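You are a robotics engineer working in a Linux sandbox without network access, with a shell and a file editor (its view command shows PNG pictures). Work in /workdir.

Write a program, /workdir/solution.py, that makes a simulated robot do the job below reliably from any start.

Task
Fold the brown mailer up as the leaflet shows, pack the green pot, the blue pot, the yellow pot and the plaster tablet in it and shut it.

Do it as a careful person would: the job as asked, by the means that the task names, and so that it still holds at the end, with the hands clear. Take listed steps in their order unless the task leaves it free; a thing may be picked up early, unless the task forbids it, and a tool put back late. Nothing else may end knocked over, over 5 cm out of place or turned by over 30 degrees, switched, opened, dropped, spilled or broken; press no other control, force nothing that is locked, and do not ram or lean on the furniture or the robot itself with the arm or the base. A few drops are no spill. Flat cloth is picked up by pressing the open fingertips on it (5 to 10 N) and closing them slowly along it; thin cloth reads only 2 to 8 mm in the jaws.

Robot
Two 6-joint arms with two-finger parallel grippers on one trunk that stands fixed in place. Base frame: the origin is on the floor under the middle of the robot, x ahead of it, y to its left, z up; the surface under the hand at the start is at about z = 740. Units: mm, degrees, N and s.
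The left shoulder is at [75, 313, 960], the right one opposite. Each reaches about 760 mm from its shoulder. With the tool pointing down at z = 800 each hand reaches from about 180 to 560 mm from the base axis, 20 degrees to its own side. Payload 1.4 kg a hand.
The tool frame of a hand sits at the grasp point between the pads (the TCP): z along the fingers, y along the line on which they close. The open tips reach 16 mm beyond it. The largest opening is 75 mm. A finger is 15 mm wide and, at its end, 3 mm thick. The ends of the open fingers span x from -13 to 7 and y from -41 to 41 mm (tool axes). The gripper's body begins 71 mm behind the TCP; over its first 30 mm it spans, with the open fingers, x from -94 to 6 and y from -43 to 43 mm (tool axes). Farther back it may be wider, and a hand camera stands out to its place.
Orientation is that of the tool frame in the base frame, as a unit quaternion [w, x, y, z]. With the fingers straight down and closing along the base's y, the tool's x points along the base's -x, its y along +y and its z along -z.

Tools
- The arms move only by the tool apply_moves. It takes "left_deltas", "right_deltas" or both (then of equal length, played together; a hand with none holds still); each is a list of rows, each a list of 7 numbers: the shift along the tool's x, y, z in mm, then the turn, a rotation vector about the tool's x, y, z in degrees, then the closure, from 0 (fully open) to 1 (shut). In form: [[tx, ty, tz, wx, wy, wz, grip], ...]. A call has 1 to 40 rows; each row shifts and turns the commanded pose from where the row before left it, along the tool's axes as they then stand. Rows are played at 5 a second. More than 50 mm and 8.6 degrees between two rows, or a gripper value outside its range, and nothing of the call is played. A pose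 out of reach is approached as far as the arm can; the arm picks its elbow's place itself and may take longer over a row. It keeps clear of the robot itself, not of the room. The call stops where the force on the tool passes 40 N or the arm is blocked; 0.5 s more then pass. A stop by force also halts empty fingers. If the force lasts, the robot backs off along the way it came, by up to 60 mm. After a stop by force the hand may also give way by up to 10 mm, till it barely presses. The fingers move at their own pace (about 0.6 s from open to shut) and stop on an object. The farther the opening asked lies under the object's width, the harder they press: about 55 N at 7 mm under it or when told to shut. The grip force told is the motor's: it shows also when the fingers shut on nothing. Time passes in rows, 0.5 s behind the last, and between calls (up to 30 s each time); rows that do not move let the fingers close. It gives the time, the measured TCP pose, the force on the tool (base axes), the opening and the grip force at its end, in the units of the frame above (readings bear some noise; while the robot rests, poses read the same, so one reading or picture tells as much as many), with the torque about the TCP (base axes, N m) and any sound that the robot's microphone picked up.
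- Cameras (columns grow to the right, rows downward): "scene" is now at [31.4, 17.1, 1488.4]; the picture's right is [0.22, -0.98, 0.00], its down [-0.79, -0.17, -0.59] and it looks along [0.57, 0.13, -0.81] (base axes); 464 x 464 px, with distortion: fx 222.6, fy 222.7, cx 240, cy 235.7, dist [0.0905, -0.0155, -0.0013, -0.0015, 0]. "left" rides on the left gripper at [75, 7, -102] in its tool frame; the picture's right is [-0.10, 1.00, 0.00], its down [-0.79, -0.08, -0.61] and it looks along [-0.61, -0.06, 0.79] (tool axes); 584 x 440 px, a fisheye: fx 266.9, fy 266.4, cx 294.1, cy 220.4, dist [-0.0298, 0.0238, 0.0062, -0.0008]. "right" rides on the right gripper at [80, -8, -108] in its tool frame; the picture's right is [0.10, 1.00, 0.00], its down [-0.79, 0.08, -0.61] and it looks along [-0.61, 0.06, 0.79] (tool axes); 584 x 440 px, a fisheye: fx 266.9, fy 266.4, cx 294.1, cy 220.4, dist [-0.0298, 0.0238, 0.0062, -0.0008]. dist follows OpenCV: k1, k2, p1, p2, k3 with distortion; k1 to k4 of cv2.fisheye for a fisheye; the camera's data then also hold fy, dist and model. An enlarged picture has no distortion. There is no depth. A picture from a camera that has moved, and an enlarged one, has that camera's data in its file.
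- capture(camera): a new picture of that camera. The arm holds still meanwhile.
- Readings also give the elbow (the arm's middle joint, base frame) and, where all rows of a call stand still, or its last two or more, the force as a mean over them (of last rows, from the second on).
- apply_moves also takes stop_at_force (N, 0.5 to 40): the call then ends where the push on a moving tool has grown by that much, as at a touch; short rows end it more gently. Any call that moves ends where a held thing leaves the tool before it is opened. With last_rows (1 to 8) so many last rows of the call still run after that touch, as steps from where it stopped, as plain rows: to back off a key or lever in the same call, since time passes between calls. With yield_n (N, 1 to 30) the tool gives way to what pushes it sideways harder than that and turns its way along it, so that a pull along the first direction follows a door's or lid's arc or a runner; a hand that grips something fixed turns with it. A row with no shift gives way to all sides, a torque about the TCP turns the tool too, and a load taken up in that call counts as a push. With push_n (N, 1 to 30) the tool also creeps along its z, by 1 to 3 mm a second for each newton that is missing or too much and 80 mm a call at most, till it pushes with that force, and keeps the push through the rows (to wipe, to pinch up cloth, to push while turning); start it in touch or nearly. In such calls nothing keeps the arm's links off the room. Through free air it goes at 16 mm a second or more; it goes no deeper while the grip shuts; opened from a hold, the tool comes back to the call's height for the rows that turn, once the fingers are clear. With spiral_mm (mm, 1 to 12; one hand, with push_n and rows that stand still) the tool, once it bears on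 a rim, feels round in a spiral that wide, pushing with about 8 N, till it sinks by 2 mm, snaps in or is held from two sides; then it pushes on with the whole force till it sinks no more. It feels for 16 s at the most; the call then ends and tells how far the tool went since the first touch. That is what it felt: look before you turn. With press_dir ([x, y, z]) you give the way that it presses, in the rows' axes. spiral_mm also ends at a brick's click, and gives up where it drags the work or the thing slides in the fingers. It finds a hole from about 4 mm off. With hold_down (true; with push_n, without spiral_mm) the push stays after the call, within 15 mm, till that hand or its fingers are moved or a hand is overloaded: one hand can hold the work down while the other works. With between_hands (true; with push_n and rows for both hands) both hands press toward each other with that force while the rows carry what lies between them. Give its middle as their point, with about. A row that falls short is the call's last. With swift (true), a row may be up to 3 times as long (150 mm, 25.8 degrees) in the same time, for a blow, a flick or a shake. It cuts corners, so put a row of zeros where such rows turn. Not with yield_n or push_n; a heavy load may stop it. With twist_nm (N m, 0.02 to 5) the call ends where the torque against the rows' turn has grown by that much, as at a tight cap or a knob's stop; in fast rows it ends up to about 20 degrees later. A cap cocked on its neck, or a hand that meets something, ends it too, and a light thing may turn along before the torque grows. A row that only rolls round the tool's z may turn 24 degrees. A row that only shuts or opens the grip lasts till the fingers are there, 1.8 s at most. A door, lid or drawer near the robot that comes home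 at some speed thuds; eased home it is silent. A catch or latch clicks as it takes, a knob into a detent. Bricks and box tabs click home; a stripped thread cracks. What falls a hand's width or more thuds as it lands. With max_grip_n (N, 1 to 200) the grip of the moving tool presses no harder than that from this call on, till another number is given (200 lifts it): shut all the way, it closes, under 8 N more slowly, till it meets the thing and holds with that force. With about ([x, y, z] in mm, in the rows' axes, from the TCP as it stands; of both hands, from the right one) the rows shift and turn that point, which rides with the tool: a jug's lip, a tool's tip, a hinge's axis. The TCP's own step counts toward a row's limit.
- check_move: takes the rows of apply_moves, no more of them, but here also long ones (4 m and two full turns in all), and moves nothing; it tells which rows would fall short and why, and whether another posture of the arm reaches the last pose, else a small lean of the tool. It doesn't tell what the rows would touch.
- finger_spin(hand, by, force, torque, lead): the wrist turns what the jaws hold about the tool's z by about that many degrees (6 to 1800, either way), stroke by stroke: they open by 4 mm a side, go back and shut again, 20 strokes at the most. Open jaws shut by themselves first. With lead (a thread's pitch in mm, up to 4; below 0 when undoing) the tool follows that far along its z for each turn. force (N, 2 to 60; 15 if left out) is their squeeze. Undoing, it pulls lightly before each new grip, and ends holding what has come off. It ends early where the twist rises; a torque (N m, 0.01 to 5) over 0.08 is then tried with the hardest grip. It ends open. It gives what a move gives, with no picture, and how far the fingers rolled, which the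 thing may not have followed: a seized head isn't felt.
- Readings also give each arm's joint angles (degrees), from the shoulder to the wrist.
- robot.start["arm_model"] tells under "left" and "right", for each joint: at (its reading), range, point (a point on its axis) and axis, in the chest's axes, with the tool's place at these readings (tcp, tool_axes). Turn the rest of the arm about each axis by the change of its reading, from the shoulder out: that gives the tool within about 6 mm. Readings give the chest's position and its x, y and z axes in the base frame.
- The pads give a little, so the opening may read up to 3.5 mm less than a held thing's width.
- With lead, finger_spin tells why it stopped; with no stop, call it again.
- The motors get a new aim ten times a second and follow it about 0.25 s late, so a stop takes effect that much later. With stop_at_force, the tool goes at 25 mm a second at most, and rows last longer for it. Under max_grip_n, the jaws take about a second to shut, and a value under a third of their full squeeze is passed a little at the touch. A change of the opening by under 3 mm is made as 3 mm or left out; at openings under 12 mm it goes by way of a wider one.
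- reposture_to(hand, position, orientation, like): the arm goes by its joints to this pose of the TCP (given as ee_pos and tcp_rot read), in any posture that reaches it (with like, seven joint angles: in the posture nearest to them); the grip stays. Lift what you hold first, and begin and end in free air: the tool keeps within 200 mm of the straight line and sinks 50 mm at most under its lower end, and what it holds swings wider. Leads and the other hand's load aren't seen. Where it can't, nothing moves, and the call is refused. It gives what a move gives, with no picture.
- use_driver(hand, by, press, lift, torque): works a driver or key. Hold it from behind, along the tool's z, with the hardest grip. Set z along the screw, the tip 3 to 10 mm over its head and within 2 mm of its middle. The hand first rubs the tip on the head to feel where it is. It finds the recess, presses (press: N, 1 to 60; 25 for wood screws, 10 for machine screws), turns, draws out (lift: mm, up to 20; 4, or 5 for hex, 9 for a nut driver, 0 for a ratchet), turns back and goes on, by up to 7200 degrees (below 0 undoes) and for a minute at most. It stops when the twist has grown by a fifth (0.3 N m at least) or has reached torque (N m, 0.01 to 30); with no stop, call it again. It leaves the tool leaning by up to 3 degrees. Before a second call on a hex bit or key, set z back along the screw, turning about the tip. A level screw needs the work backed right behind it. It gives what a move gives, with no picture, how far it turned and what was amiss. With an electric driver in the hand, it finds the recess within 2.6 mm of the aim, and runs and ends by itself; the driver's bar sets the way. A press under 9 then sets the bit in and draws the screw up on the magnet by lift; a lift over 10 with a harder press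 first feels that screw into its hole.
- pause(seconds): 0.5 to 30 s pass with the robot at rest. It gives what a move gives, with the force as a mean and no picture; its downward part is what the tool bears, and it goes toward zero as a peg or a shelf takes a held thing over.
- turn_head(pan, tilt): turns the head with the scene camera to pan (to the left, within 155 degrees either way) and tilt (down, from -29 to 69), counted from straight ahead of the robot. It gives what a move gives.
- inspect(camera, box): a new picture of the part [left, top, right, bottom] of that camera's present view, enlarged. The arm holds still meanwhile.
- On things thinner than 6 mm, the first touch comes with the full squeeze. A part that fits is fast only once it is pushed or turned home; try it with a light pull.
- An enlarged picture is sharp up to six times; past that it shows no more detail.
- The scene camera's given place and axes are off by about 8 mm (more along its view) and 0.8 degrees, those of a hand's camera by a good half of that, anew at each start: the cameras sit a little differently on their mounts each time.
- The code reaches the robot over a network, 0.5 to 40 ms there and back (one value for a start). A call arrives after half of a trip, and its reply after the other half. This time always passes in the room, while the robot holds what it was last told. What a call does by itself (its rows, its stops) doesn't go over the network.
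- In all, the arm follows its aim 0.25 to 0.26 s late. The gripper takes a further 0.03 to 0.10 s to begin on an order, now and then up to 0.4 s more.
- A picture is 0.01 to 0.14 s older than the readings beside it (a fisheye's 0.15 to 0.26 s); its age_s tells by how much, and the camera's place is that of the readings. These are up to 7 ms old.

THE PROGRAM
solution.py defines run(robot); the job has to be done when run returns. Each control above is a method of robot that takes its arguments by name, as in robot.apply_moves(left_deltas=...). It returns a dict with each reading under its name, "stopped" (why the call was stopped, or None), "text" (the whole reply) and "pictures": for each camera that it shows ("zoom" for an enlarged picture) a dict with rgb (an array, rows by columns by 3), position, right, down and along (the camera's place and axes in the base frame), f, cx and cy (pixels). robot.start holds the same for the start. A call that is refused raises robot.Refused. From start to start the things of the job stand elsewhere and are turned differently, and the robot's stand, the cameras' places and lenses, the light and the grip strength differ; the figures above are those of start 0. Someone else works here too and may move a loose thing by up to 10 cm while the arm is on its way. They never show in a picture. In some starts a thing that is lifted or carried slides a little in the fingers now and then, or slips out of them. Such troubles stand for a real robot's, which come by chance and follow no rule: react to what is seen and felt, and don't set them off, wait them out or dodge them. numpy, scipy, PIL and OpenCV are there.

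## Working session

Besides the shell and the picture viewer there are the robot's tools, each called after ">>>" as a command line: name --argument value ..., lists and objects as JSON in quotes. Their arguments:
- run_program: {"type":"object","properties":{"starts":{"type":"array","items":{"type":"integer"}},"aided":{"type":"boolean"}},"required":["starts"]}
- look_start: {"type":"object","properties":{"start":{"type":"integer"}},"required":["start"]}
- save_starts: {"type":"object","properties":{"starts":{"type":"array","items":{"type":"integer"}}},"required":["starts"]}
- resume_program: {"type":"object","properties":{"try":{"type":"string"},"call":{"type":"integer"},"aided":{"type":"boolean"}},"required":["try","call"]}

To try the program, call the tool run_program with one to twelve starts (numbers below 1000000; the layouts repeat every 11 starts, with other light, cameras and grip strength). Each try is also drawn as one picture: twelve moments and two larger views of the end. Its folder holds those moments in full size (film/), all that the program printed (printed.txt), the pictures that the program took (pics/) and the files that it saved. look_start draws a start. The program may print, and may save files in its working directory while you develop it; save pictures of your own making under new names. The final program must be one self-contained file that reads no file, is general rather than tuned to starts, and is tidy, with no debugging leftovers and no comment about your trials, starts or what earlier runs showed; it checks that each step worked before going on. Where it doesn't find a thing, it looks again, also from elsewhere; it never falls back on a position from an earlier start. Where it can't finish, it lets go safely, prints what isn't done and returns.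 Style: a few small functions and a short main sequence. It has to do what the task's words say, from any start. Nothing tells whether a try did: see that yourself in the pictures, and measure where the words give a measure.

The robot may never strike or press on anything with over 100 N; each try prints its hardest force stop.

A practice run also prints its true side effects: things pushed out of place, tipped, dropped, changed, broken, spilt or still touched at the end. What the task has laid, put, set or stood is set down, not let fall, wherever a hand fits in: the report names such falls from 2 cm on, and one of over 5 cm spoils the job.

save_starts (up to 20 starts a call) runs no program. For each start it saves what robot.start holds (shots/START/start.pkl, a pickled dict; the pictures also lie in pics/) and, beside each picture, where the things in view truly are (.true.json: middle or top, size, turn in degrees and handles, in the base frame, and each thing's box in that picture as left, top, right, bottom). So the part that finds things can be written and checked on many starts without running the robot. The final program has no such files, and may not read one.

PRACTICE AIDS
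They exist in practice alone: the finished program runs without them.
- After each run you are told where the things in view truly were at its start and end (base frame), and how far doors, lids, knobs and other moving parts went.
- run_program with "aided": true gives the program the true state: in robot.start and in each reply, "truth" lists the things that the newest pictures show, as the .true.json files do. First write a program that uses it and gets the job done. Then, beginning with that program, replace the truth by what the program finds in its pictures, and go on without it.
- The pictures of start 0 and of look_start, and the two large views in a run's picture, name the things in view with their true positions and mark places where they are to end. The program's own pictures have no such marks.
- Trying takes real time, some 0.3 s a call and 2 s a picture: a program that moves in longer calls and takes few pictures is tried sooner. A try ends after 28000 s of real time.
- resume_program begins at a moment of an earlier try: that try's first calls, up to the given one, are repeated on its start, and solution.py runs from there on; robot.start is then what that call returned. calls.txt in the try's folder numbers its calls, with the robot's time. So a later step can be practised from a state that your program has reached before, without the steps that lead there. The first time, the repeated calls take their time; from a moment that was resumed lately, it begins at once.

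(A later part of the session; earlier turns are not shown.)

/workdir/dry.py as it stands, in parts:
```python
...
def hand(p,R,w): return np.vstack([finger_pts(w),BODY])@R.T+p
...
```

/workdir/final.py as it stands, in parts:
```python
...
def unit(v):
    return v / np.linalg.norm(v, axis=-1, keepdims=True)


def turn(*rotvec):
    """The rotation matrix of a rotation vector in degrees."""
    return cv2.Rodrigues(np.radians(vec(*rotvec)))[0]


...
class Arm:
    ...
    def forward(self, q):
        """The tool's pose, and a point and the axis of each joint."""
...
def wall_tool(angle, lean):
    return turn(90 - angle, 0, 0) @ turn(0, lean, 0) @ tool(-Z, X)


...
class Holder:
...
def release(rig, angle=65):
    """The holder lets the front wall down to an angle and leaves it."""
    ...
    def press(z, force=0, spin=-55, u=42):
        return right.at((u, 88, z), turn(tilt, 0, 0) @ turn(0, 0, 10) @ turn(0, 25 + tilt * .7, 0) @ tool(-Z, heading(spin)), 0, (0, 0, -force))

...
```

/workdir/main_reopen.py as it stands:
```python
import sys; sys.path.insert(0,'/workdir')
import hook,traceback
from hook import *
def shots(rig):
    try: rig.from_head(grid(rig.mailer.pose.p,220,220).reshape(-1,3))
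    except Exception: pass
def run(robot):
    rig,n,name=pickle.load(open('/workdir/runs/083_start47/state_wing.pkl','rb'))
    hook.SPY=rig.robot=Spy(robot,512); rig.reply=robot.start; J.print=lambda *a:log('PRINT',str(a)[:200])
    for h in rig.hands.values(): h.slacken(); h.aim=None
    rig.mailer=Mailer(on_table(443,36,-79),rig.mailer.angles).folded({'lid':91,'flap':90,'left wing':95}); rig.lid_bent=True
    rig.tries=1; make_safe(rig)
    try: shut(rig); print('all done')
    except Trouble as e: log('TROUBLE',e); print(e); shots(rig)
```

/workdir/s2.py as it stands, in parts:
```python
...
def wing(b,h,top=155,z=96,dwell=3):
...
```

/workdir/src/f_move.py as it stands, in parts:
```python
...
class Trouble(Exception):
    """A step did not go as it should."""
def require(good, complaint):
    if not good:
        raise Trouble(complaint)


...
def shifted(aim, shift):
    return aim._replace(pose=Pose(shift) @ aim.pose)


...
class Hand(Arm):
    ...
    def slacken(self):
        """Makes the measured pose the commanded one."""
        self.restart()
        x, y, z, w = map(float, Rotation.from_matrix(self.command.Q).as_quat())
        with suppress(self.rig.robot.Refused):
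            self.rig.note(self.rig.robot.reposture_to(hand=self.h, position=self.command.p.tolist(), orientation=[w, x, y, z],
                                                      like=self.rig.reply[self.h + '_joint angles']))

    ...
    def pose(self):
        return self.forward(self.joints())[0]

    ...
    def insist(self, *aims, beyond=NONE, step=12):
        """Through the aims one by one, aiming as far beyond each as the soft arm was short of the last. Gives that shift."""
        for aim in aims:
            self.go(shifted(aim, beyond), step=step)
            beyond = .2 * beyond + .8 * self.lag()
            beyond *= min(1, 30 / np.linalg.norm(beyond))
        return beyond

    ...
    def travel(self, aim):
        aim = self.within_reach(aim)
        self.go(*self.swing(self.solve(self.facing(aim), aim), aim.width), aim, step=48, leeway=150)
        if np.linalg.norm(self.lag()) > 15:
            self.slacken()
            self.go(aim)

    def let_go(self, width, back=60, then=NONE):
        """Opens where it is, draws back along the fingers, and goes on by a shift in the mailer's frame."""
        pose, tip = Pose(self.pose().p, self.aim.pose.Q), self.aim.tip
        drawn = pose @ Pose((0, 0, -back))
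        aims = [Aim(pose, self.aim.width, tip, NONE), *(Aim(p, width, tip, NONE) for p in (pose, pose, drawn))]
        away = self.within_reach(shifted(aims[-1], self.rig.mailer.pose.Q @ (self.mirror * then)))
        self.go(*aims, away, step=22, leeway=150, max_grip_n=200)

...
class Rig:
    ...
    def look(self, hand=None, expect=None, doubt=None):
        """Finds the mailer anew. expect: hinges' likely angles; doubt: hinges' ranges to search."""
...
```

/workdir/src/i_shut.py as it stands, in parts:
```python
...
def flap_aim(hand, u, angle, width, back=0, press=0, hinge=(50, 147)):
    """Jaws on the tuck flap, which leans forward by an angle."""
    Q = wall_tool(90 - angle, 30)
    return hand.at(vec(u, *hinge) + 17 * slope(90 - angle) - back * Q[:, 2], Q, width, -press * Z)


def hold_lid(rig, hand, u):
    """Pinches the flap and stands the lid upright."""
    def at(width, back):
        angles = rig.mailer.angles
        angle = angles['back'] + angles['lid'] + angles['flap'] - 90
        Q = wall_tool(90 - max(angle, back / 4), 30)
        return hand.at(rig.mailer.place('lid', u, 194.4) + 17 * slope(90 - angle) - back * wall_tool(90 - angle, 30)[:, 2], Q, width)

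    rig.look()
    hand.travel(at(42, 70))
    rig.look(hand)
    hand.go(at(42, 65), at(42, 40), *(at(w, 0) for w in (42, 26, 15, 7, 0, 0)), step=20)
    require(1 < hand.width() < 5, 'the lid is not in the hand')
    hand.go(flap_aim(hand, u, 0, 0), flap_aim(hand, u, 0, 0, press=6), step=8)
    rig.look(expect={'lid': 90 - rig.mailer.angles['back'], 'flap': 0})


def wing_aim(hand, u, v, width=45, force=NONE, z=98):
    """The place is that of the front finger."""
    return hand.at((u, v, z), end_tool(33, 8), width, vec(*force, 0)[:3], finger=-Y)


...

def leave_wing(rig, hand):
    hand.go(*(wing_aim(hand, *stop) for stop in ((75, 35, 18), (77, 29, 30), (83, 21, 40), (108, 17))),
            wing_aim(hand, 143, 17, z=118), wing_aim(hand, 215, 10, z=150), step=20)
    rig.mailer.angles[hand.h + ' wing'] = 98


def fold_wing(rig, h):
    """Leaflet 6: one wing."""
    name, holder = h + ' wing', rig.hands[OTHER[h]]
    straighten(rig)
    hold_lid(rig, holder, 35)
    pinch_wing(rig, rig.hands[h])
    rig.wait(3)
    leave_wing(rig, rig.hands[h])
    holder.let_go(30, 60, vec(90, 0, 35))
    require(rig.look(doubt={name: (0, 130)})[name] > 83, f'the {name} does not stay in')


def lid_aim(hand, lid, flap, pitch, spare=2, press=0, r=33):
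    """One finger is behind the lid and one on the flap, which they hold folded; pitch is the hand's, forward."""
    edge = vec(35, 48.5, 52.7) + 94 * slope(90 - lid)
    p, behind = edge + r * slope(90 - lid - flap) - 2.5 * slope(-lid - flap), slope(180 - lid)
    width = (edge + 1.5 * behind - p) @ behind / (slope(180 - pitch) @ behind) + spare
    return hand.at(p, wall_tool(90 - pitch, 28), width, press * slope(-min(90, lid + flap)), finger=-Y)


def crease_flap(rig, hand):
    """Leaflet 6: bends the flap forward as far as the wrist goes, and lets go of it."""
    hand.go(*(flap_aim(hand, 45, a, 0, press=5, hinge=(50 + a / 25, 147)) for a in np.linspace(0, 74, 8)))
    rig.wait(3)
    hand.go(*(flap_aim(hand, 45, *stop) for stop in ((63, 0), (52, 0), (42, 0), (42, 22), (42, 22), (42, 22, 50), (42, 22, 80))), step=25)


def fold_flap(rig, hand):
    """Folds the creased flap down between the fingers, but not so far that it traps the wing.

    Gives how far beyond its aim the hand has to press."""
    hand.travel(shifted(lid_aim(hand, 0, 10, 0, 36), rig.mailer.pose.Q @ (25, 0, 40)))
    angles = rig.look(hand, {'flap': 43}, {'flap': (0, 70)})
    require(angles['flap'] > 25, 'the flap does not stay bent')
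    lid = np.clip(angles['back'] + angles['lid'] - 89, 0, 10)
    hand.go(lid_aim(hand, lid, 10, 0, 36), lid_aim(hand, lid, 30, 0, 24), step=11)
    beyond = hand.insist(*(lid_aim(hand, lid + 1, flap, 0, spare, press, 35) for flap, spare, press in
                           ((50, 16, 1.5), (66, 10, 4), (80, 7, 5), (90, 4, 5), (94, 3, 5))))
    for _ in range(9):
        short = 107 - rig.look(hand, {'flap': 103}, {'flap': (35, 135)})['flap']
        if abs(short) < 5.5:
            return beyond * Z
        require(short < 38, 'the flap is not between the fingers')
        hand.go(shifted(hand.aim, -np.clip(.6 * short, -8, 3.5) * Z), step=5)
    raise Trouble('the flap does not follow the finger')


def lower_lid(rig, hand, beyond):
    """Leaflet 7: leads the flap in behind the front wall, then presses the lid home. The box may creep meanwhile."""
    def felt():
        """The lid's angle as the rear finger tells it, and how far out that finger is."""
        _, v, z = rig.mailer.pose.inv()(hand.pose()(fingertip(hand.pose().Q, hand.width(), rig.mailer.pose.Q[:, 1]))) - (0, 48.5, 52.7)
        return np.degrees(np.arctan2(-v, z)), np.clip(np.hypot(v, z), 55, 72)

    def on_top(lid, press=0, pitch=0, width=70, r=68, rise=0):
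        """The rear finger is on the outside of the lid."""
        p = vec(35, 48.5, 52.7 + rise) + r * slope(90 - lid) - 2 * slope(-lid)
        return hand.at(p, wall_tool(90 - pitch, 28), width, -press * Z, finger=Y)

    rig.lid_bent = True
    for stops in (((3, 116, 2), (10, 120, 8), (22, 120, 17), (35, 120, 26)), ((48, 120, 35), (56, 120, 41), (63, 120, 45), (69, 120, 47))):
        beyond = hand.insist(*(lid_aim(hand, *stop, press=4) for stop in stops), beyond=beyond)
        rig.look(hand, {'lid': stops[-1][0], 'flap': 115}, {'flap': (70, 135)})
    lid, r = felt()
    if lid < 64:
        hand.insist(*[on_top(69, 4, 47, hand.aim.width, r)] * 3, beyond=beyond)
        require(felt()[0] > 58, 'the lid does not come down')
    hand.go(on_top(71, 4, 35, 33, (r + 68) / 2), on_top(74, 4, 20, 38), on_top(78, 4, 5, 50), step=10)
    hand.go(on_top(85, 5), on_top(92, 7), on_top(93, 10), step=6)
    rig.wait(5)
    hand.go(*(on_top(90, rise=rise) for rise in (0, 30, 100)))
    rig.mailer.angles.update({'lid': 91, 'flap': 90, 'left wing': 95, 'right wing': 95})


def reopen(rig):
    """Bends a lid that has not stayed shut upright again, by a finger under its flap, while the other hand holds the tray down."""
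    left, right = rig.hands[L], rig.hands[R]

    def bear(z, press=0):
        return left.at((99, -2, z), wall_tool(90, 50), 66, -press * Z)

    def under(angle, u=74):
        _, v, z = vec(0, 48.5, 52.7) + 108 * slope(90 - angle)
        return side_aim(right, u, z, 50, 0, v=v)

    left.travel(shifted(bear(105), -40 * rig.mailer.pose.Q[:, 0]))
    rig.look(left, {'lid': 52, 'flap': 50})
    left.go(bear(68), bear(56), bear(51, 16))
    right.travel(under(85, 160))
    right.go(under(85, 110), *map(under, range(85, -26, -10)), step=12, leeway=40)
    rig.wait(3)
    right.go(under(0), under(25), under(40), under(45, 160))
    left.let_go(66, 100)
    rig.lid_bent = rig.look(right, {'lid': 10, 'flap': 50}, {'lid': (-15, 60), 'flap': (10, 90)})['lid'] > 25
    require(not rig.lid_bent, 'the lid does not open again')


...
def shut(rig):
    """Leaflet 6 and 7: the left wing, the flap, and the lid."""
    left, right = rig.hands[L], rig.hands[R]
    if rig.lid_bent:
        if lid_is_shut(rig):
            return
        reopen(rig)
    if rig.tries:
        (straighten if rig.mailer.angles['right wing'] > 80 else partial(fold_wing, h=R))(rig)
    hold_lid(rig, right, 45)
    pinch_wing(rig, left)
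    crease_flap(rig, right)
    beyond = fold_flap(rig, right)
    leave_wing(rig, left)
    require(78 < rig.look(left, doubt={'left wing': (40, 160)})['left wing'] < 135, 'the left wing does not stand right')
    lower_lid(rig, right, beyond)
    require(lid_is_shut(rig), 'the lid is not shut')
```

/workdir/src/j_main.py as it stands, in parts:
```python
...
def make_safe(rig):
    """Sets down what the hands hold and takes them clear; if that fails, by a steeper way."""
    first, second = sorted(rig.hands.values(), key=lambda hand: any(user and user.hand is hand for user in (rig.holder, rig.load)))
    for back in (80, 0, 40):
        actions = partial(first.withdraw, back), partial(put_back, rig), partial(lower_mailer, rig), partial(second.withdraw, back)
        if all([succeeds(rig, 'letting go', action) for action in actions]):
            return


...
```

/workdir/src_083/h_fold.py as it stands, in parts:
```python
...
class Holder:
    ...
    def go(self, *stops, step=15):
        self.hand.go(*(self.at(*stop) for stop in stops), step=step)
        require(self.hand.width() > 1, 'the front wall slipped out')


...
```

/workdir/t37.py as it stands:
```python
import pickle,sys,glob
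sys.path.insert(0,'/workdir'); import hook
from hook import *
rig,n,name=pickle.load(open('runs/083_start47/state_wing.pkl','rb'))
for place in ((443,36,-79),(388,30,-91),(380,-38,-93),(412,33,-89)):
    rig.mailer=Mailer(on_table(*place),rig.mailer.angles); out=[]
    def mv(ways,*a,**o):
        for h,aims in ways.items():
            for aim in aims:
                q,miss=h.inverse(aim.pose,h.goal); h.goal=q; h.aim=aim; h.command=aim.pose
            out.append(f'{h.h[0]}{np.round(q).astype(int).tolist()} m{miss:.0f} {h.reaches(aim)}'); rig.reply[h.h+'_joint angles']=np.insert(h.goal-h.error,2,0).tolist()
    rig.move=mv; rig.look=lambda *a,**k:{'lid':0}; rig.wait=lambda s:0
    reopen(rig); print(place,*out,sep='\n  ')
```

```bash
cd /workdir
python3 - <<'E'
def sub(f,a,b):
    s=open(f).read(); assert s.count(a)==1,(f,a,s.count(a)); open(f,'w').write(s.replace(a,b))
f='src/i_shut.py'
s=open(f).read()
a,b=s.index('def leave_wing'),s.index('def fold_wing')
s=s[:a]+'''def prop_wing(rig, hand):
    """Lets the wing swing out between the jaws. The front finger then props its edge, so that the lid cannot fall forward."""
    hand.go(*(wing_aim(hand, *stop) for stop in ((75, 35, 18), (76, 24, 32), (78, 8, 48), (80, -8, 64), (80, -8, 64), (78, 4, 52))), step=12)
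    rig.mailer.angles[hand.h + ' wing'] = 98


def leave_wing(hand):
    hand.go(wing_aim(hand, 84, -6, 64), wing_aim(hand, 115, -8, 68), wing_aim(hand, 143, -6, 68, z=118), wing_aim(hand, 215, 0, 60, z=150), step=20)


'''+s[b:]
a,b=s.index('def fold_flap'),s.index('def lower_lid')
s=s[:a]+'''def fold_flap(rig, hand):
    """Folds the creased flap down between the fingers. Gives how far beyond its aim the hand has to press."""
    hand.travel(shifted(lid_aim(hand, 0, 10, 0, 36), rig.mailer.pose.Q @ (25, 0, 40)))
    angles = rig.look(hand, {'flap': 43}, {'flap': (0, 70), 'left wing': (40, 160)})
    require(angles['flap'] > 25, 'the flap does not stay bent')
    require(78 < angles['left wing'] < 125, 'the left wing does not stand right')
    lid = np.clip(angles['back'] + angles['lid'] - 89, 0, 10)
    hand.go(lid_aim(hand, lid, 10, 0, 36), lid_aim(hand, lid, 30, 0, 24), step=11)
    beyond = hand.insist(*(lid_aim(hand, max(lid + 1, flap / 15), flap, 0, spare, press, 35) for flap, spare, press in
                           ((50, 16, 1.5), (66, 10, 4), (80, 7, 5), (92, 4, 5), (104, 3, 5), (110, 2, 5))))
    for _ in range(8):
        short = 115 - rig.look(hand, {'flap': 112}, {'flap': (35, 135)})['flap']
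        if short < 4:
            return beyond * Z
        require(short < 45, 'the flap is not between the fingers')
        hand.go(shifted(hand.aim, -4 * Z), step=5)
    raise Trouble('the flap does not follow the finger')


'''+s[b:]
open(f,'w').write(s)
sub(f,"    leave_wing(rig, rig.hands[h])\n","    prop_wing(rig, rig.hands[h])\n    leave_wing(rig.hands[h])\n")
sub(f,'''    beyond = fold_flap(rig, right)
    leave_wing(rig, left)
    require(78 < rig.look(left, doubt={'left wing': (40, 160)})['left wing'] < 135, 'the left wing does not stand right')
''','''    prop_wing(rig, left)
    beyond = fold_flap(rig, right)
    leave_wing(left)
    require(rig.look(left, doubt={'flap': (50, 135)})['flap'] > 95, 'the flap slipped out')
''')
sub(f,"(((3, 116, 2), (10, 120, 8), (22","(((8, 120, 4), (14, 120, 10), (22")
E
sed -i 's/^    try: shut(rig); print/    try: shut(rig); print/' main_reopen.py; cat > slg.sh <<'E'
python3 lg.py "$@" | sed -E 's/ [LR](fe|be|out|top|in)[0-9]+(\?|\/[0-9]+)?//g; s/ F[0-9]+(\?|\/[0-9]+)? / /; s/^[0-9]+@[0-9]+ //; s/^\. //' | cut -c1-120
E
sed -i 's/\[:150\])$/[:400])/' lg.py; tail -4 lg.py
```

```text
    for l in L:
        if on and (not a[3] or re.search(a[3],l)): print(re.sub(r' +',' ',l).replace('[ ','[')[:400])
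        if f'== done {a[1]} ' in l: on=True
        if a[2] and f'== done {a[2]} ' in l: break
```

>>> resume_program --try "083_start47" --call 512 --aided true

```text
start 47: the program ran to its end; ended at 1003 s after 72 calls; force stops 0; side effects: post box flap is still touched; picture: runs/086_start47/film.png
truly, at the start (base frame, mm): brown mailer middle [546.0, 142.0, 741.0], turned 94.0 degrees; green pot middle [653.0, 343.0, 754.0], turned 71.0 degrees; brown mailer inside top [542.0, 141.0, 743.0], turned 94.0 degrees; blue pot middle [538.0, 375.0, 754.0], turned 69.0 degrees; yellow pot middle [485.0, -148.0, 754.0], turned -66.0 degrees; plaster tablet middle [590.0, -258.0, 750.0], turned 106.0 degrees; tall blue weir middle [550.0, -400.0, 784.0], turned -90.0 degrees; trap lid middle [438.0, -595.0, 753.0], turned -90.0 degrees; middle yellow weir middle [550.0, -440.0, 779.0], turned -90.0 degrees; low green weir middle [550.0, -360.0, 774.0], turned -90.0 degrees; brown mailer right lid wing middle [391.0, 241.0, 741.0], turned to 0.0 degrees (shut 90.0, open 0.0); brown mailer right back ear middle [465.0, 257.0, 741.0], turned to 0.0 degrees (shut 90.0, open 0.0); brown mailer right inner wall middle [533.0, 327.0, 741.0], turned to 0.0 degrees (shut 90.0, open 0.0); trap tank middle [620.0, -609.0, 792.0], turned -90.0 degrees; brown mailer right wall top middle [535.0, 299.0, 741.0], turned to 0.0 degrees (shut 90.0, open 0.0); brown mailer right outer wall middle [537.0, 270.0, 741.0], turned to -0.0 degrees (shut 90.0, open 0.0)
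truly, at the end (base frame, mm): brown mailer middle [404.0, 30.0, 741.0], turned -95.0 degrees; green pot middle [403.0, -30.0, 757.0], turned -30.0 degrees; brown mailer inside top [408.0, 30.0, 743.0], turned -95.0 degrees; blue pot middle [402.0, 9.0, 757.0], turned -40.0 degrees; yellow pot middle [404.0, 47.0, 757.0], turned -7.0 degrees; plaster tablet middle [413.0, 82.0, 753.0], turned 171.0 degrees; brown mailer left lid wing middle [417.0, 118.0, 818.0], turned to 102.3 degrees (shut 90.0, open 0.0); brown mailer tuck flap middle [370.0, 33.0, 865.0], turned to 51.7 degrees (shut 90.0, open 0.0); brown mailer left wall top middle [413.0, 130.0, 793.0], turned to 86.7 degrees (shut 90.0, open 0.0); brown mailer lid middle [422.0, 29.0, 829.0], turned to 39.4 degrees (shut 90.0, open 0.0); brown mailer left inner wall middle [413.0, 126.0, 768.0], turned to 92.5 degrees (shut 90.0, open 0.0); brown mailer left outer wall middle [414.0, 133.0, 767.0], turned to 89.4 degrees (shut 90.0, open 0.0); brown mailer right lid wing middle [400.0, -60.0, 818.0], turned to 94.7 degrees (shut 90.0, open 0.0); brown mailer right wall top middle [395.0, -70.0, 793.0], turned to 81.4 degrees (shut 90.0, open 0.0); brown mailer right inner wall middle [396.0, -66.0, 769.0], turned to 97.7 degrees (shut 90.0, open 0.0); brown mailer front wall middle [355.0, 35.0, 767.0], turned to 89.5 degrees (shut 90.0, open 0.0)
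truly, parts that move: brown mailer right lid wing turns from 90 (shut) to 0 (open) degrees: 0 at the start, 0 to 94.9 on the way, 94.7 at the end; brown mailer right back ear turns from 90 (shut) to 0 (open) degrees: 0 at the start, 0 to 89.4 on the way, 89.4 at the end; brown mailer right inner wall turns from 90 (shut) to 0 (open) degrees: 0 at the start, 0 to 97.9 on the way, 97.7 at the end; brown mailer right wall top turns from 90 (shut) to 0 (open) degrees: 0 at the start, 0 to 81.4 on the way, 81.4 at the end; brown mailer right outer wall turns from 90 (shut) to 0 (open) degrees: -0 at the start, -0 to 89.5 on the way, 89.5 at the end; brown mailer left wall top turns from 90 (shut) to 0 (open) degrees: 81.6 at the start, 81.6 to 86.7 on the way, 86.7 at the end; brown mailer left lid wing turns from 90 (shut) to 0 (open) degrees: 98.6 at the start, 98.5 to 172 on the way, 102.3 at the end; brown mailer left outer wall turns from 90 (shut) to 0 (open) degrees: 89.5 at the start, 89.4 to 90.6 on the way, 89.4 at the end
the flap is not between the fingers
```

```bash
cd /workdir && sh slg.sh 086 47 - | sed -n '/crease_flap/,$p'
```

```text
crease_flap 136 r [45 37 152] off [1 0 0] w2.0 F 7 lid-4 flap78 Lwing167
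crease_flap 138 r [85 -8 211] off [1 0 -1] w22.0 F 7 flap36
prop_wing 105 l [78 4 98] off [4 -2 -5] w52.2 F 5 lid-0 Lwing102
fold_flap 143 r [60 45 220] off [2 -1 -1] w41.0 F 1 
look fold_flap r q0.75 [375 30 -92] err [2.8 0.9 -0.1] B90 flap35 Lwing117/102 Rwing95
fold_flap 148 r [35 33 176] off [2 1 -5] w41.0 F 8 lid3
fold_flap 149 r [35 16 169] off [1 -1 -4] w41.0 F 9 lid12 flap40
fold_flap 149 r [34 10 163] off [4 -9 -8] w41.1 F 7 lid21 flap46 Lwing109
fold_flap 149 r [32 13 159] off [6 -10 -7] w41.2 F 9 flap52
fold_flap 149 r [30 13 151] off [8 -12 -8] w41.2 F 6 lid29 flap57
fold_flap 149 r [28 15 144] off [9 -14 -9] w38.4 F 5 lid36 flap54 Lwing102
fold_flap 149 r [26 18 141] off [10 -18 -8] w38.4 F 12 lid38
look fold_flap r q0.56* [406 28 -95] err [4.2 -0.9 0.1] B94? lid8/39 flap61/52 Lwing118/102 Rwing94
TROUBLE the flap is not between the fingers
```

```bash
cd /workdir && python3 - <<'E'
def sub(f,a,b):
    s=open(f).read(); assert s.count(a)==1,(f,a,s.count(a)); open(f,'w').write(s.replace(a,b))
f='src/i_shut.py'
s=open(f).read()
a,b=s.index('def prop_wing'),s.index('def fold_wing')
s=s[:a]+'''def leave_wing(rig, hand):
    hand.go(*(wing_aim(hand, *stop) for stop in ((75, 35, 18), (77, 29, 30), (83, 21, 40), (108, 17))),
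            wing_aim(hand, 143, 17, z=118), wing_aim(hand, 215, 10, z=150), step=20)
    rig.mailer.angles[hand.h + ' wing'] = 98


'''+s[b:]
a,b=s.index('def fold_flap'),s.index('def lower_lid')
s=s[:a]+'''def hold_tray(rig, hand, expect, doubt):
    """Two fingertips, wide apart, press on a side wall, so that the tray can neither slide nor turn."""
    def at(u, z, press=0):
        return hand.at((u, -2, z), wall_tool(90, 54), 66, -press * Z)

    hand.travel(at(150, 105))
    rig.look(hand, expect, doubt)
    hand.go(at(110, 72), at(98, 62), at(97, 56), at(96, 53, 15))


def fold_flap(rig, hand):
    """Folds the creased flap down between the fingers. Gives how far beyond its aim the hand has to press."""
    def at(lid, flap, spare, press):
        aim = lid_aim(hand, lid, flap, 0, spare, 0, 35)
        return aim._replace(force=press * unit(rig.mailer.pose((35, 40, 52.7)) - aim.pose(aim.tip)))

    hand.travel(shifted(lid_aim(hand, 0, 10, 0, 36), rig.mailer.pose.Q @ (25, 0, 40)))
    angles = rig.look(hand, {'flap': 43}, {'flap': (0, 70)})
    require(angles['flap'] > 25, 'the flap does not stay bent')
    lid = np.clip(angles['back'] + angles['lid'] - 89, 0, 10)
    hand.go(lid_aim(hand, lid, 10, 0, 36), lid_aim(hand, lid, 30, 0, 24), step=11)
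    beyond = hand.insist(*(at(max(lid + 1, flap / 12), flap, spare, press) for flap, spare, press in
                           ((48, 16, 1.5), (60, 12, 3), (72, 9, 4), (84, 6, 5), (96, 4, 5), (106, 3, 5), (114, 2, 5))))
    require(rig.look(hand, {'lid': 10, 'flap': 112}, {'flap': (35, 135)})['flap'] > 98, 'the flap is not between the fingers')
    return beyond


'''+s[b:]
open(f,'w').write(s)
sub(f,"    prop_wing(rig, rig.hands[h])\n    leave_wing(rig.hands[h])\n","    leave_wing(rig, rig.hands[h])\n")
sub(f,'''    prop_wing(rig, left)
    beyond = fold_flap(rig, right)
    leave_wing(left)
    require(rig.look(left, doubt={'flap': (50, 135)})['flap'] > 95, 'the flap slipped out')
    lower_lid(rig, right, beyond)
''','''    leave_wing(rig, left)
    hold_tray(rig, left, {'flap': 40}, {'left wing': (0, 130)})
    require(rig.mailer.angles['left wing'] > 83, 'the left wing does not stay in')
    lower_lid(rig, right, fold_flap(rig, right))
''')
sub(f,"(((8, 120, 4), (14, 120, 10), (22","(((12, 120, 5), (17, 120, 11), (25")
sub(f,'''        require(felt()[0] > 58, 'the lid does not come down')
''','''        require(felt()[0] > 58, 'the lid does not come down')
    rig.hands[OTHER[hand.h]].let_go(66, 100)
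''')
sub(f,'''    def bear(z, press=0):
        return left.at((99, -2, z), wall_tool(90, 50), 66, -press * Z)

''','')
sub(f,'''    left.travel(shifted(bear(105), -40 * rig.mailer.pose.Q[:, 0]))
    rig.look(left, {'lid': 52, 'flap': 50})
    left.go(bear(68), bear(56), bear(51, 16))
''','''    hold_tray(rig, left, {'lid': 52, 'flap': 50}, {})
''')
E
sed -i 's/^    except Trouble as e: log(.TROUBLE.,e); print(e); shots(rig)/&; make_safe(rig)/' main_reopen.py; cp main_reopen.py solution.py; tail -2 solution.py; sed -i 's/reopen(rig); print/rig.mailer.angles["left wing"]=98; reopen(rig); print/' t37.py; python3 t37.py | grep -E '^\(|  l'
```

```text
    try: shut(rig); print('all done')
    except Trouble as e: log('TROUBLE',e); print(e); shots(rig); make_safe(rig)
(443, 36, -79)
  l[0, 19, 121, 26, 37, -72] m0 True
  l[9, 28, 124, 3, 40, -59] m0 True
  l[-5, 19, 119, 34, 36, -80] m0 True
(388, 30, -91)
  l[0, 23, 115, 44, 36, -92] m0 True
  l[9, 28, 122, 19, 37, -76] m0 True
  l[-5, 24, 111, 53, 36, -100] m0 True
(380, -38, -93)
  l[11, 22, 117, 30, 37, -76] m0 True
  l[20, 30, 121, 7, 39, -62] m0 True
  l[7, 22, 115, 38, 36, -83] m0 True
(412, 33, -89)
  l[-1, 25, 111, 43, 36, -89] m0 True
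  l[8, 31, 118, 19, 37, -75] m0 True
  l[-5, 26, 108, 51, 36, -97] m0 True
```

>>> resume_program --try "083_start47" --call 512 --aided true

```text
start 47: the program ran to its end; ended at 1043 s after 94 calls; force stops 0; side effects: post pot0 on the floor; post pot1 on the floor; post pot2 on the floor; post skim on the floor; picture: runs/087_start47/film.png
truly, at the start (base frame, mm): brown mailer middle [546.0, 142.0, 741.0], turned 94.0 degrees; green pot middle [653.0, 343.0, 754.0], turned 71.0 degrees; brown mailer inside top [542.0, 141.0, 743.0], turned 94.0 degrees; blue pot middle [538.0, 375.0, 754.0], turned 69.0 degrees; yellow pot middle [485.0, -148.0, 754.0], turned -66.0 degrees; plaster tablet middle [590.0, -258.0, 750.0], turned 106.0 degrees; tall blue weir middle [550.0, -400.0, 784.0], turned -90.0 degrees; trap lid middle [438.0, -595.0, 753.0], turned -90.0 degrees; middle yellow weir middle [550.0, -440.0, 779.0], turned -90.0 degrees; low green weir middle [550.0, -360.0, 774.0], turned -90.0 degrees; brown mailer right lid wing middle [391.0, 241.0, 741.0], turned to 0.0 degrees (shut 90.0, open 0.0); brown mailer right back ear middle [465.0, 257.0, 741.0], turned to 0.0 degrees (shut 90.0, open 0.0); brown mailer right inner wall middle [533.0, 327.0, 741.0], turned to 0.0 degrees (shut 90.0, open 0.0); trap tank middle [620.0, -609.0, 792.0], turned -90.0 degrees; brown mailer right wall top middle [535.0, 299.0, 741.0], turned to 0.0 degrees (shut 90.0, open 0.0); brown mailer right outer wall middle [537.0, 270.0, 741.0], turned to -0.0 degrees (shut 90.0, open 0.0)
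truly, at the end (base frame, mm): brown mailer middle [320.0, -57.0, 109.0], turned 28.0 degrees; green pot middle [323.0, 22.0, 25.0], turned 70.0 degrees; brown mailer inside top [320.0, -60.0, 106.0], turned 28.0 degrees; blue pot middle [351.0, -22.0, 30.0], turned 22.0 degrees; yellow pot middle [348.0, 85.0, 18.0], turned 41.0 degrees; plaster tablet middle [373.0, 108.0, 10.0], turned 131.0 degrees; tall blue weir middle [550.0, -400.0, 784.0], turned -90.0 degrees; middle yellow weir middle [550.0, -440.0, 779.0], turned -90.0 degrees; low green weir middle [550.0, -360.0, 774.0], turned -90.0 degrees; trap lid middle [438.0, -595.0, 753.0], turned -90.0 degrees; trap tank middle [620.0, -609.0, 792.0], turned -90.0 degrees
truly, parts that move: brown mailer right lid wing turns from 90 (shut) to 0 (open) degrees: 0 at the start, 0 to 94.9 on the way, 94.7 at the end; brown mailer right back ear turns from 90 (shut) to 0 (open) degrees: 0 at the start, 0 to 0 on the way, 0 at the end; brown mailer right inner wall turns from 90 (shut) to 0 (open) degrees: 0 at the start, 0 to 97.9 on the way, 97.5 at the end; brown mailer right wall top turns from 90 (shut) to 0 (open) degrees: 0 at the start, 0 to 81.6 on the way, 81.6 at the end; brown mailer right outer wall turns from 90 (shut) to 0 (open) degrees: -0 at the start, -0 to 89.5 on the way, 89.5 at the end; brown mailer left wall top turns from 90 (shut) to 0 (open) degrees: 81.6 at the start, 81.6 to 95.5 on the way, 93.9 at the end; brown mailer left lid wing turns from 90 (shut) to 0 (open) degrees: 98.6 at the start, 98.5 to 140.1 on the way, 98.6 at the end; brown mailer left outer wall turns from 90 (shut) to 0 (open) degrees: 89.5 at the start, 89.4 to 90.3 on the way, 89.5 at the end
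the lid does not come down
```

```bash
cd /workdir && sh slg.sh 087 47 - | grep -E 'hold_tray|reopen' | head -8; sh slg.sh 087 47 - | sed -n '/crease_flap/,$p'
```

```text
hold_tray 141 l [150 -2 105] off [0 1 -4] w66.0 F 3 B91
look hold_tray l q0.61 [439 35 -79] err [-1.3 -2.8 0.1] B93 lid50 flap44 Lwing98 Rwing95
hold_tray 143 l [96 -2 53] off [4 4 2] w66.1 F 18
reopen 200 r [160 -59 62] off [0 -1 -1] w0.0 F 3 
reopen 201 r [74 94 151] off [1 -12 -9] w0.0 F 13 lid-26
reopen 203 r [160 -28 129] off [-2 -2 -1] w0.0 F 9 lid-2
reopen 204 l [182 13 114] off [2 0 1] w66.0 F 3 
look reopen r q0.80 [438 41 -79] err [3.3 -2. -0.2] B92? flap41/44 Lwing108/98 Rwing95
crease_flap 131 r [45 37 152] off [11 3 0] w2.1 F 10 lid-1 flap78 Lwing139
crease_flap 133 r [85 -8 211] off [2 0 -1] w22.1 F 5 flap40 Lwing120
leave_wing 104 l [215 10 150] off [0 -2 0] w44.5 F 3 Lwing99
hold_tray 141 l [150 -2 105] off [1 -2 -1] w65.6 F 8 
look hold_tray l q0.74 [384 14 -98] err [-0.6 1.4 0.2] B93? lid-5/-1 flap37 Lwing102/99 Rwing94
hold_tray 143 l [96 -2 53] off [5 -2 0] w65.6 F 17 
fold_flap 152 r [60 45 220] off [3 -1 0] w41.1 F 7 
look fold_flap r q0.72 [387 12 -99] err [2.6 -0.9 -0.5] B91 flap37/40 Lwing98 Rwing93
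fold_flap 156 r [35 34 177] off [2 -1 -3] w41.0 F 8 lid1
fold_flap 157 r [35 16 170] off [3 3 -2] w41.0 F 7 lid9
fold_flap 157 r [33 7 165] off [5 3 -5] w41.1 F 7 lid15
fold_flap 157 r [30 2 160] off [6 4 -5] w44.0 F 5 lid19 flap43
fold_flap 157 r [29 -2 153] off [7 5 -6] w41.2 F 6 lid24
fold_flap 157 r [28 -4 145] off [7 9 -3] w41.1 F 7 lid27 flap40
fold_flap 157 r [28 -7 137] off [8 4 0] w38.3 F 6 lid33
fold_flap 157 r [28 -3 129] off [9 -3 4] w38.4 F 11 lid37
look fold_flap r q0.63 [385 12 -98] err [0.6 -1.2 -0. ] B88 lid12/37 flap99/40 Lwing95/99 Rwing93
lower_lid 177 r [26 4 121] off [6 -26 -5] w33.5 F 6 lid54
lower_lid 177 r [28 18 124] off [6 -11 -10] w33.4 F 7 lid39
lower_lid 177 r [29 1 121] off [5 3 -8] w33.3 F 8 
lower_lid 177 r [30 -21 109] off [8 1 -6] w33.2 F 6 lid53
look lower_lid r q0.63 [378 14 -102] err [1. 3.2 0.3] B93 lid28/53 flap94/39 Lwing96 Rwing93
lower_lid 177 r [28 -31 91] off [12 2 -7] w33.2 F 4 lid70
lower_lid 177 r [24 -36 79] off [16 1 -9] w33.2 F 5 lid81
lower_lid 177 r [20 -37 71] off [20 2 -6] w35.9 F 6 lid86 flap36
lower_lid 177 r [16 -39 60] off [23 4 3] w35.6 F 16 flap27
look lower_lid r q0.75 [369 14 -105] err [-2.4 4.1 0.5] B92? lid85 flap76/26 Lwing96 Rwing93
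lower_lid 181 r [13 -12 75] off [24 10 14] w35.4 F 18 flap24
lower_lid 181 r [11 -16 64] off [25 14 25] w35.1 F 23 lid88 flap18
lower_lid 181 r [14 -18 57] off [24 16 31] w35.0 F 24 flap12
TROUBLE the lid does not come down
withdraw 179 l [166 -9 144] off [0 2 -2] w74.6 F 1 
withdraw 180 l [356 -176 195] off [-1 -2 1] w74.6 F 4 
! heard thud, thud, thud
withdraw 179 r [63 -71 158] off [-3 -3 -3] w60.1 F 5 
withdraw 180 r [418 28 206] off [-2 0 2] w75.0 F 2 
```

```bash
cd /workdir
python3 - <<'E'
def sub(f,a,b):
    s=open(f).read(); assert s.count(a)==1,(f,a,s.count(a)); open(f,'w').write(s.replace(a,b))
f='src/i_shut.py'
s=open(f).read()
a,b=s.index('def hold_tray'),s.index('def lower_lid')
s=s[:a]+'''def fold_flap(rig, hand):
    """Folds the creased flap down between the fingers, but not so far that it traps the wing.

    The finger ends up pulling back a little, or its press would tip the lid forward. Gives how far beyond its aim the hand is."""
    hand.travel(shifted(lid_aim(hand, 0, 10, 0, 36), rig.mailer.pose.Q @ (25, 0, 40)))
    angles = rig.look(hand, {'flap': 43}, {'flap': (0, 70)})
    require(angles['flap'] > 25, 'the flap does not stay bent')
    lid = np.clip(angles['back'] + angles['lid'] - 89, 0, 10)
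    hand.go(lid_aim(hand, lid, 10, 0, 36), lid_aim(hand, lid, 30, 0, 24), step=11)
    aims = [lid_aim(hand, max(lid + 1, flap / 16), flap, 0, spare, press, 35) for flap, spare, press in
            ((50, 16, 1.5), (66, 10, 4), (80, 7, 5), (90, 4, 5), (94, 3, 5))]
    beyond = hand.insist(*aims) * Z
    hand.go(shifted(aims[-1], beyond + 5 * rig.mailer.pose.Q[:, 1]), step=6)
    for _ in range(9):
        short = 107 - rig.look(hand, {'flap': 103}, {'flap': (35, 135)})['flap']
        if abs(short) < 5.5:
            return beyond
        require(short < 38, 'the flap is not between the fingers')
        hand.go(shifted(hand.aim, -np.clip(.6 * short, -8, 3.5) * Z), step=5)
    raise Trouble('the flap does not follow the finger')


'''+s[b:]
open(f,'w').write(s)
sub(f,'''    leave_wing(rig, left)
    hold_tray(rig, left, {'flap': 40}, {'left wing': (0, 130)})
    require(rig.mailer.angles['left wing'] > 83, 'the left wing does not stay in')
    lower_lid(rig, right, fold_flap(rig, right))
''','''    beyond = fold_flap(rig, right)
    leave_wing(rig, left)
    require(78 < rig.look(left, doubt={'left wing': (40, 160)})['left wing'] < 135, 'the left wing does not stand right')
    lower_lid(rig, right, beyond)
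''')
sub(f,"(((12, 120, 5), (17, 120, 11), (25","(((3, 116, 2), (10, 120, 8), (22")
sub(f,"    rig.hands[OTHER[hand.h]].let_go(66, 100)\n","")
sub(f,'''    def under(angle, u=74):''','''    def bear(u, z, press=0):
        return left.at((u, -2, z), wall_tool(90, 52), 66, -press * Z)

    def under(angle, u=74):''')
sub(f,'''    hold_tray(rig, left, {'lid': 52, 'flap': 50}, {})
''','''    left.travel(bear(150, 105))
    rig.look(left, {'lid': 52, 'flap': 50})
    left.go(bear(110, 72), bear(98, 62), bear(97, 56), bear(97, 52, 16))
''')
f='src/j_main.py'
sub(f,'''    for back in (80, 0, 40):
''','''    for hand in first, second:
        hand.slacken()
    for back in (80, 0, 40):
''')
E
sed -n '/^def make_safe/,/^def measure/p' src/j_main.py
```

```text
def make_safe(rig):
    """Sets down what the hands hold and takes them clear; if that fails, by a steeper way."""
    first, second = sorted(rig.hands.values(), key=lambda hand: any(user and user.hand is hand for user in (rig.holder, rig.load)))
    for hand in first, second:
        hand.slacken()
    for back in (80, 0, 40):
        actions = partial(first.withdraw, back), partial(put_back, rig), partial(lower_mailer, rig), partial(second.withdraw, back)
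        if all([succeeds(rig, 'letting go', action) for action in actions]):
            return


def measure_anew(rig, hinges):
```

>>> resume_program --try "083_start47" --call 512 --aided true

```text
start 47: the program ran to its end; ended at 1037 s after 108 calls; force stops 0; side effects: none; picture: runs/088_start47/film.png
truly, at the start (base frame, mm): brown mailer middle [546.0, 142.0, 741.0], turned 94.0 degrees; green pot middle [653.0, 343.0, 754.0], turned 71.0 degrees; brown mailer inside top [542.0, 141.0, 743.0], turned 94.0 degrees; blue pot middle [538.0, 375.0, 754.0], turned 69.0 degrees; yellow pot middle [485.0, -148.0, 754.0], turned -66.0 degrees; plaster tablet middle [590.0, -258.0, 750.0], turned 106.0 degrees; tall blue weir middle [550.0, -400.0, 784.0], turned -90.0 degrees; trap lid middle [438.0, -595.0, 753.0], turned -90.0 degrees; middle yellow weir middle [550.0, -440.0, 779.0], turned -90.0 degrees; low green weir middle [550.0, -360.0, 774.0], turned -90.0 degrees; brown mailer right lid wing middle [391.0, 241.0, 741.0], turned to 0.0 degrees (shut 90.0, open 0.0); brown mailer right back ear middle [465.0, 257.0, 741.0], turned to 0.0 degrees (shut 90.0, open 0.0); brown mailer right inner wall middle [533.0, 327.0, 741.0], turned to 0.0 degrees (shut 90.0, open 0.0); trap tank middle [620.0, -609.0, 792.0], turned -90.0 degrees; brown mailer right wall top middle [535.0, 299.0, 741.0], turned to 0.0 degrees (shut 90.0, open 0.0); brown mailer right outer wall middle [537.0, 270.0, 741.0], turned to -0.0 degrees (shut 90.0, open 0.0)
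truly, at the end (base frame, mm): brown mailer middle [422.0, 5.0, 741.0], turned -95.0 degrees; green pot middle [420.0, -55.0, 757.0], turned -28.0 degrees; brown mailer inside top [426.0, 5.0, 743.0], turned -95.0 degrees; blue pot middle [417.0, -15.0, 757.0], turned -39.0 degrees; yellow pot middle [419.0, 23.0, 757.0], turned -6.0 degrees; plaster tablet middle [427.0, 59.0, 753.0], turned 172.0 degrees; tall blue weir middle [550.0, -400.0, 784.0], turned -90.0 degrees; middle yellow weir middle [550.0, -440.0, 779.0], turned -90.0 degrees; low green weir middle [550.0, -360.0, 774.0], turned -90.0 degrees; trap lid middle [438.0, -595.0, 753.0], turned -90.0 degrees; brown mailer right lid wing middle [429.0, -86.0, 832.0], turned to 94.7 degrees (shut 90.0, open 0.0); brown mailer right wall top middle [413.0, -95.0, 793.0], turned to 81.4 degrees (shut 90.0, open 0.0); brown mailer left wall top middle [431.0, 105.0, 792.0], turned to 94.8 degrees (shut 90.0, open 0.0); brown mailer left lid wing middle [446.0, 92.0, 832.0], turned to 98.6 degrees (shut 90.0, open 0.0); brown mailer right front ear middle [385.0, -92.0, 766.0], turned to 89.4 degrees (shut 90.0, open 0.0); brown mailer right outer wall middle [412.0, -98.0, 767.0], turned to 89.5 degrees (shut 90.0, open 0.0)
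truly, parts that move: brown mailer right lid wing turns from 90 (shut) to 0 (open) degrees: 0 at the start, 0 to 94.9 on the way, 94.7 at the end; brown mailer right back ear turns from 90 (shut) to 0 (open) degrees: 0 at the start, 0 to 0 on the way, 0 at the end; brown mailer right inner wall turns from 90 (shut) to 0 (open) degrees: 0 at the start, 0 to 97.9 on the way, 97.7 at the end; brown mailer right wall top turns from 90 (shut) to 0 (open) degrees: 0 at the start, 0 to 81.4 on the way, 81.4 at the end; brown mailer right outer wall turns from 90 (shut) to 0 (open) degrees: -0 at the start, -0 to 89.5 on the way, 89.5 at the end; brown mailer left wall top turns from 90 (shut) to 0 (open) degrees: 81.6 at the start, 81.6 to 95.5 on the way, 94.8 at the end; brown mailer left lid wing turns from 90 (shut) to 0 (open) degrees: 98.6 at the start, 98.3 to 140.7 on the way, 98.6 at the end; brown mailer left outer wall turns from 90 (shut) to 0 (open) degrees: 89.5 at the start, 89.4 to 89.5 on the way, 89.5 at the end
the flap does not follow the finger
```

```bash
cd /workdir && sh slg.sh 088 47 - | sed -n '/hold_lid/,$p'
```

```text
look hold_lid - q0.96 [387 30 -89] err [0.2 0.1 -0.2] B92 flap40/44 Lwing99 Rwing96
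hold_lid 78 r [80 0 207] off [1 -1 -1] w41.8 F 4 
look hold_lid r q0.62 [390 30 -89] err [3.9 0.7 -0.2] B91 flap41/44 Lwing99 Rwing93
hold_lid 80 r [45 40 160] off [0 2 0] w2.0 F 6 flap41
hold_lid 82 r [45 50 164] off [0 3 -4] w2.0 F 7 lid-11 flap12
look hold_lid - q0.89 [377 31 -90] err [0.6 2.6 0.3] B87 lid-2/-11 flap0/12 Lwing101 Rwing95
pinch_wing 93 l [195 72 140] off [2 -1 1] w44.7 F 5 
look pinch_wing l q0.70 [371 31 -90] err [-5.7 2.6 0.2] B88 lid-3/-12 flap0/12 Lwing101 Rwing96
pinch_wing 95 l [121 67 98] off [1 -1 -5] w44.7 F 7
pinch_wing 96 l [76 26 98] off [8 0 0] w44.4 F 11 lid-13 flap21 Lwing128
pinch_wing 98 l [74 27 98] off [7 6 0] w36.2 F 9 lid-15 Lwing141
pinch_wing 99 l [68 39 98] off [5 1 -4] w8.1 F 6 lid-20 Lwing124
crease_flap 131 r [45 37 152] off [13 3 -1] w2.1 F 7 lid-1 flap78 Lwing138
crease_flap 133 r [85 -8 211] off [3 1 -2] w22.1 F 6 lid2 flap41 Lwing120
fold_flap 140 r [60 45 220] off [2 -2 1] w41.1 F 10 Lwing118
look fold_flap r q0.69 [386 15 -95] err [2.8 -0.3 -0.4] B91 flap37/40 Lwing166/118 Rwing93
fold_flap 144 r [35 28 176] off [3 1 -3] w41.1 F 7 Lwing116
fold_flap 147 r [35 16 169] off [4 -3 -2] w41.0 F 7 lid12 Lwing113
fold_flap 147 r [32 12 163] off [7 -11 -4] w41.1 F 3 lid17 flap50
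fold_flap 147 r [28 15 156] off [11 -13 -6] w41.2 F 11 flap69
fold_flap 147 r [25 16 151] off [14 -14 -5] w41.2 F 9 flap76
fold_flap 147 r [21 17 147] off [15 -16 -7] w41.2 F 9 lid24
fold_flap 148 r [35 9 149] off [4 -8 -12] w41.1 F 6 lid35 flap54 Lwing109
look fold_flap r q0.42* [415 12 -97] err [4.6 -0.8 0.4] B94? lid8/34 flap74/54 Lwing166/109 Rwing93
fold_flap 154 r [34 -17 145] off [5 -9 -12] w41.1 F 6 
look fold_flap r q0.49* [414 11 -97] err [3.1 -0.6 0.5] B91? lid12/36 flap70/54 Lwing166/108 Rwing88/95
fold_flap 154 r [32 -16 143] off [5 -11 -11] w41.1 F 6 lid38 Lwing107
look fold_flap r q0.50 [415 10 -97] err [2.9 -0.2 0.7] B91? lid12/38 flap71/55 Lwing166/107 Rwing86/95
fold_flap 154 r [31 -17 139] off [6 -12 -9] w41.2 F 6 
look fold_flap r q0.47* [417 9 -96] err [3.4 -0. -0.2] B91? lid13/39 flap72/55 Lwing166/106 Rwing84/95
fold_flap 154 r [30 -18 136] off [6 -13 -8] w41.2 F 5 lid40 Lwing105
look fold_flap r q0.52 [417 8 -97] err [3. -1.1 -0.3] B92? lid13/40 flap73/56 Lwing166/105 Rwing81/95
fold_flap 154 r [30 -19 133] off [7 -14 -8] w41.2 F 5 lid43
look fold_flap r q0.54 [418 8 -96] err [3. -0.7 -0.1] B91? lid16/43 flap81/56 Lwing166/104 Rwing80/95
fold_flap 154 r [29 -20 130] off [7 -14 -8] w41.2 F 5 lid45 Lwing103
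look fold_flap r q0.65 [420 7 -96] err [2.9 -0.6 0.5] B91? lid18/45 flap82/56 Lwing166/103 Rwing77/95
fold_flap 154 r [28 -22 127] off [8 -15 -10] w41.2 F 8 lid48
look fold_flap r q0.59 [423 6 -95] err [2.4 -0.4 0.3] B91? lid20/48 flap83/56 Lwing166/101 Rwing75/95
fold_flap 154 r [28 -25 124] off [8 -15 -9] w41.2 F 4 lid50 Lwing99
look fold_flap r q0.60 [425 5 -95] err [3.8 -1.2 -0.3] B92? lid21/50 flap72/56 Lwing166/99 Rwing74/95
fold_flap 154 r [28 -28 120] off [8 -15 -9] w41.1 F 4 lid52
TROUBLE the flap does not follow the finger
withdraw 179 l [140 -12 201] off [1 -1 -1] w32.2 F 4 
withdraw 180 l [384 -161 204] off [-1 -2 0] w74.7 F 6 
withdraw 179 r [69 -20 221] off [-1 -2 -3] w65.1 F 2 lid18 flap41
withdraw 180 r [413 -98 207] off [0 -1 -1] w75.0 F 7 
```

```bash
cd /workdir && python3 - <<'E'
def sub(f,a,b):
    s=open(f).read(); assert s.count(a)==1,(f,a,s.count(a)); open(f,'w').write(s.replace(a,b))
f='src/i_shut.py'
sub(f,'''    hand.go(flap_aim(hand, u, 0, 0), flap_aim(hand, u, 0, 0, press=6), step=8)
    rig.look(expect={'lid': 90 - rig.mailer.angles['back'], 'flap': 0})
''','''    flap = min(50, rig.mailer.angles['flap']) * (rig.mailer.angles['flap'] > 20)
    hand.go(flap_aim(hand, u, flap, 0), flap_aim(hand, u, flap, 0, press=6), step=8)
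    rig.look(expect={'lid': 90 - rig.mailer.angles['back'], 'flap': flap})
''')
sub(f,"for a in np.linspace(0, 74, 8)))","for a in np.linspace(rig.mailer.angles['flap'], 74, 8)))")
sub(f,"require(short < 38,","require(short < 28,")
sub(f,"        Q = wall_tool(90 - max(angle, back / 4), 30)\n","        Q = wall_tool(90 - np.clip(angle, back / 4, 70), 30)\n")
E
```

```text
(no output)
```

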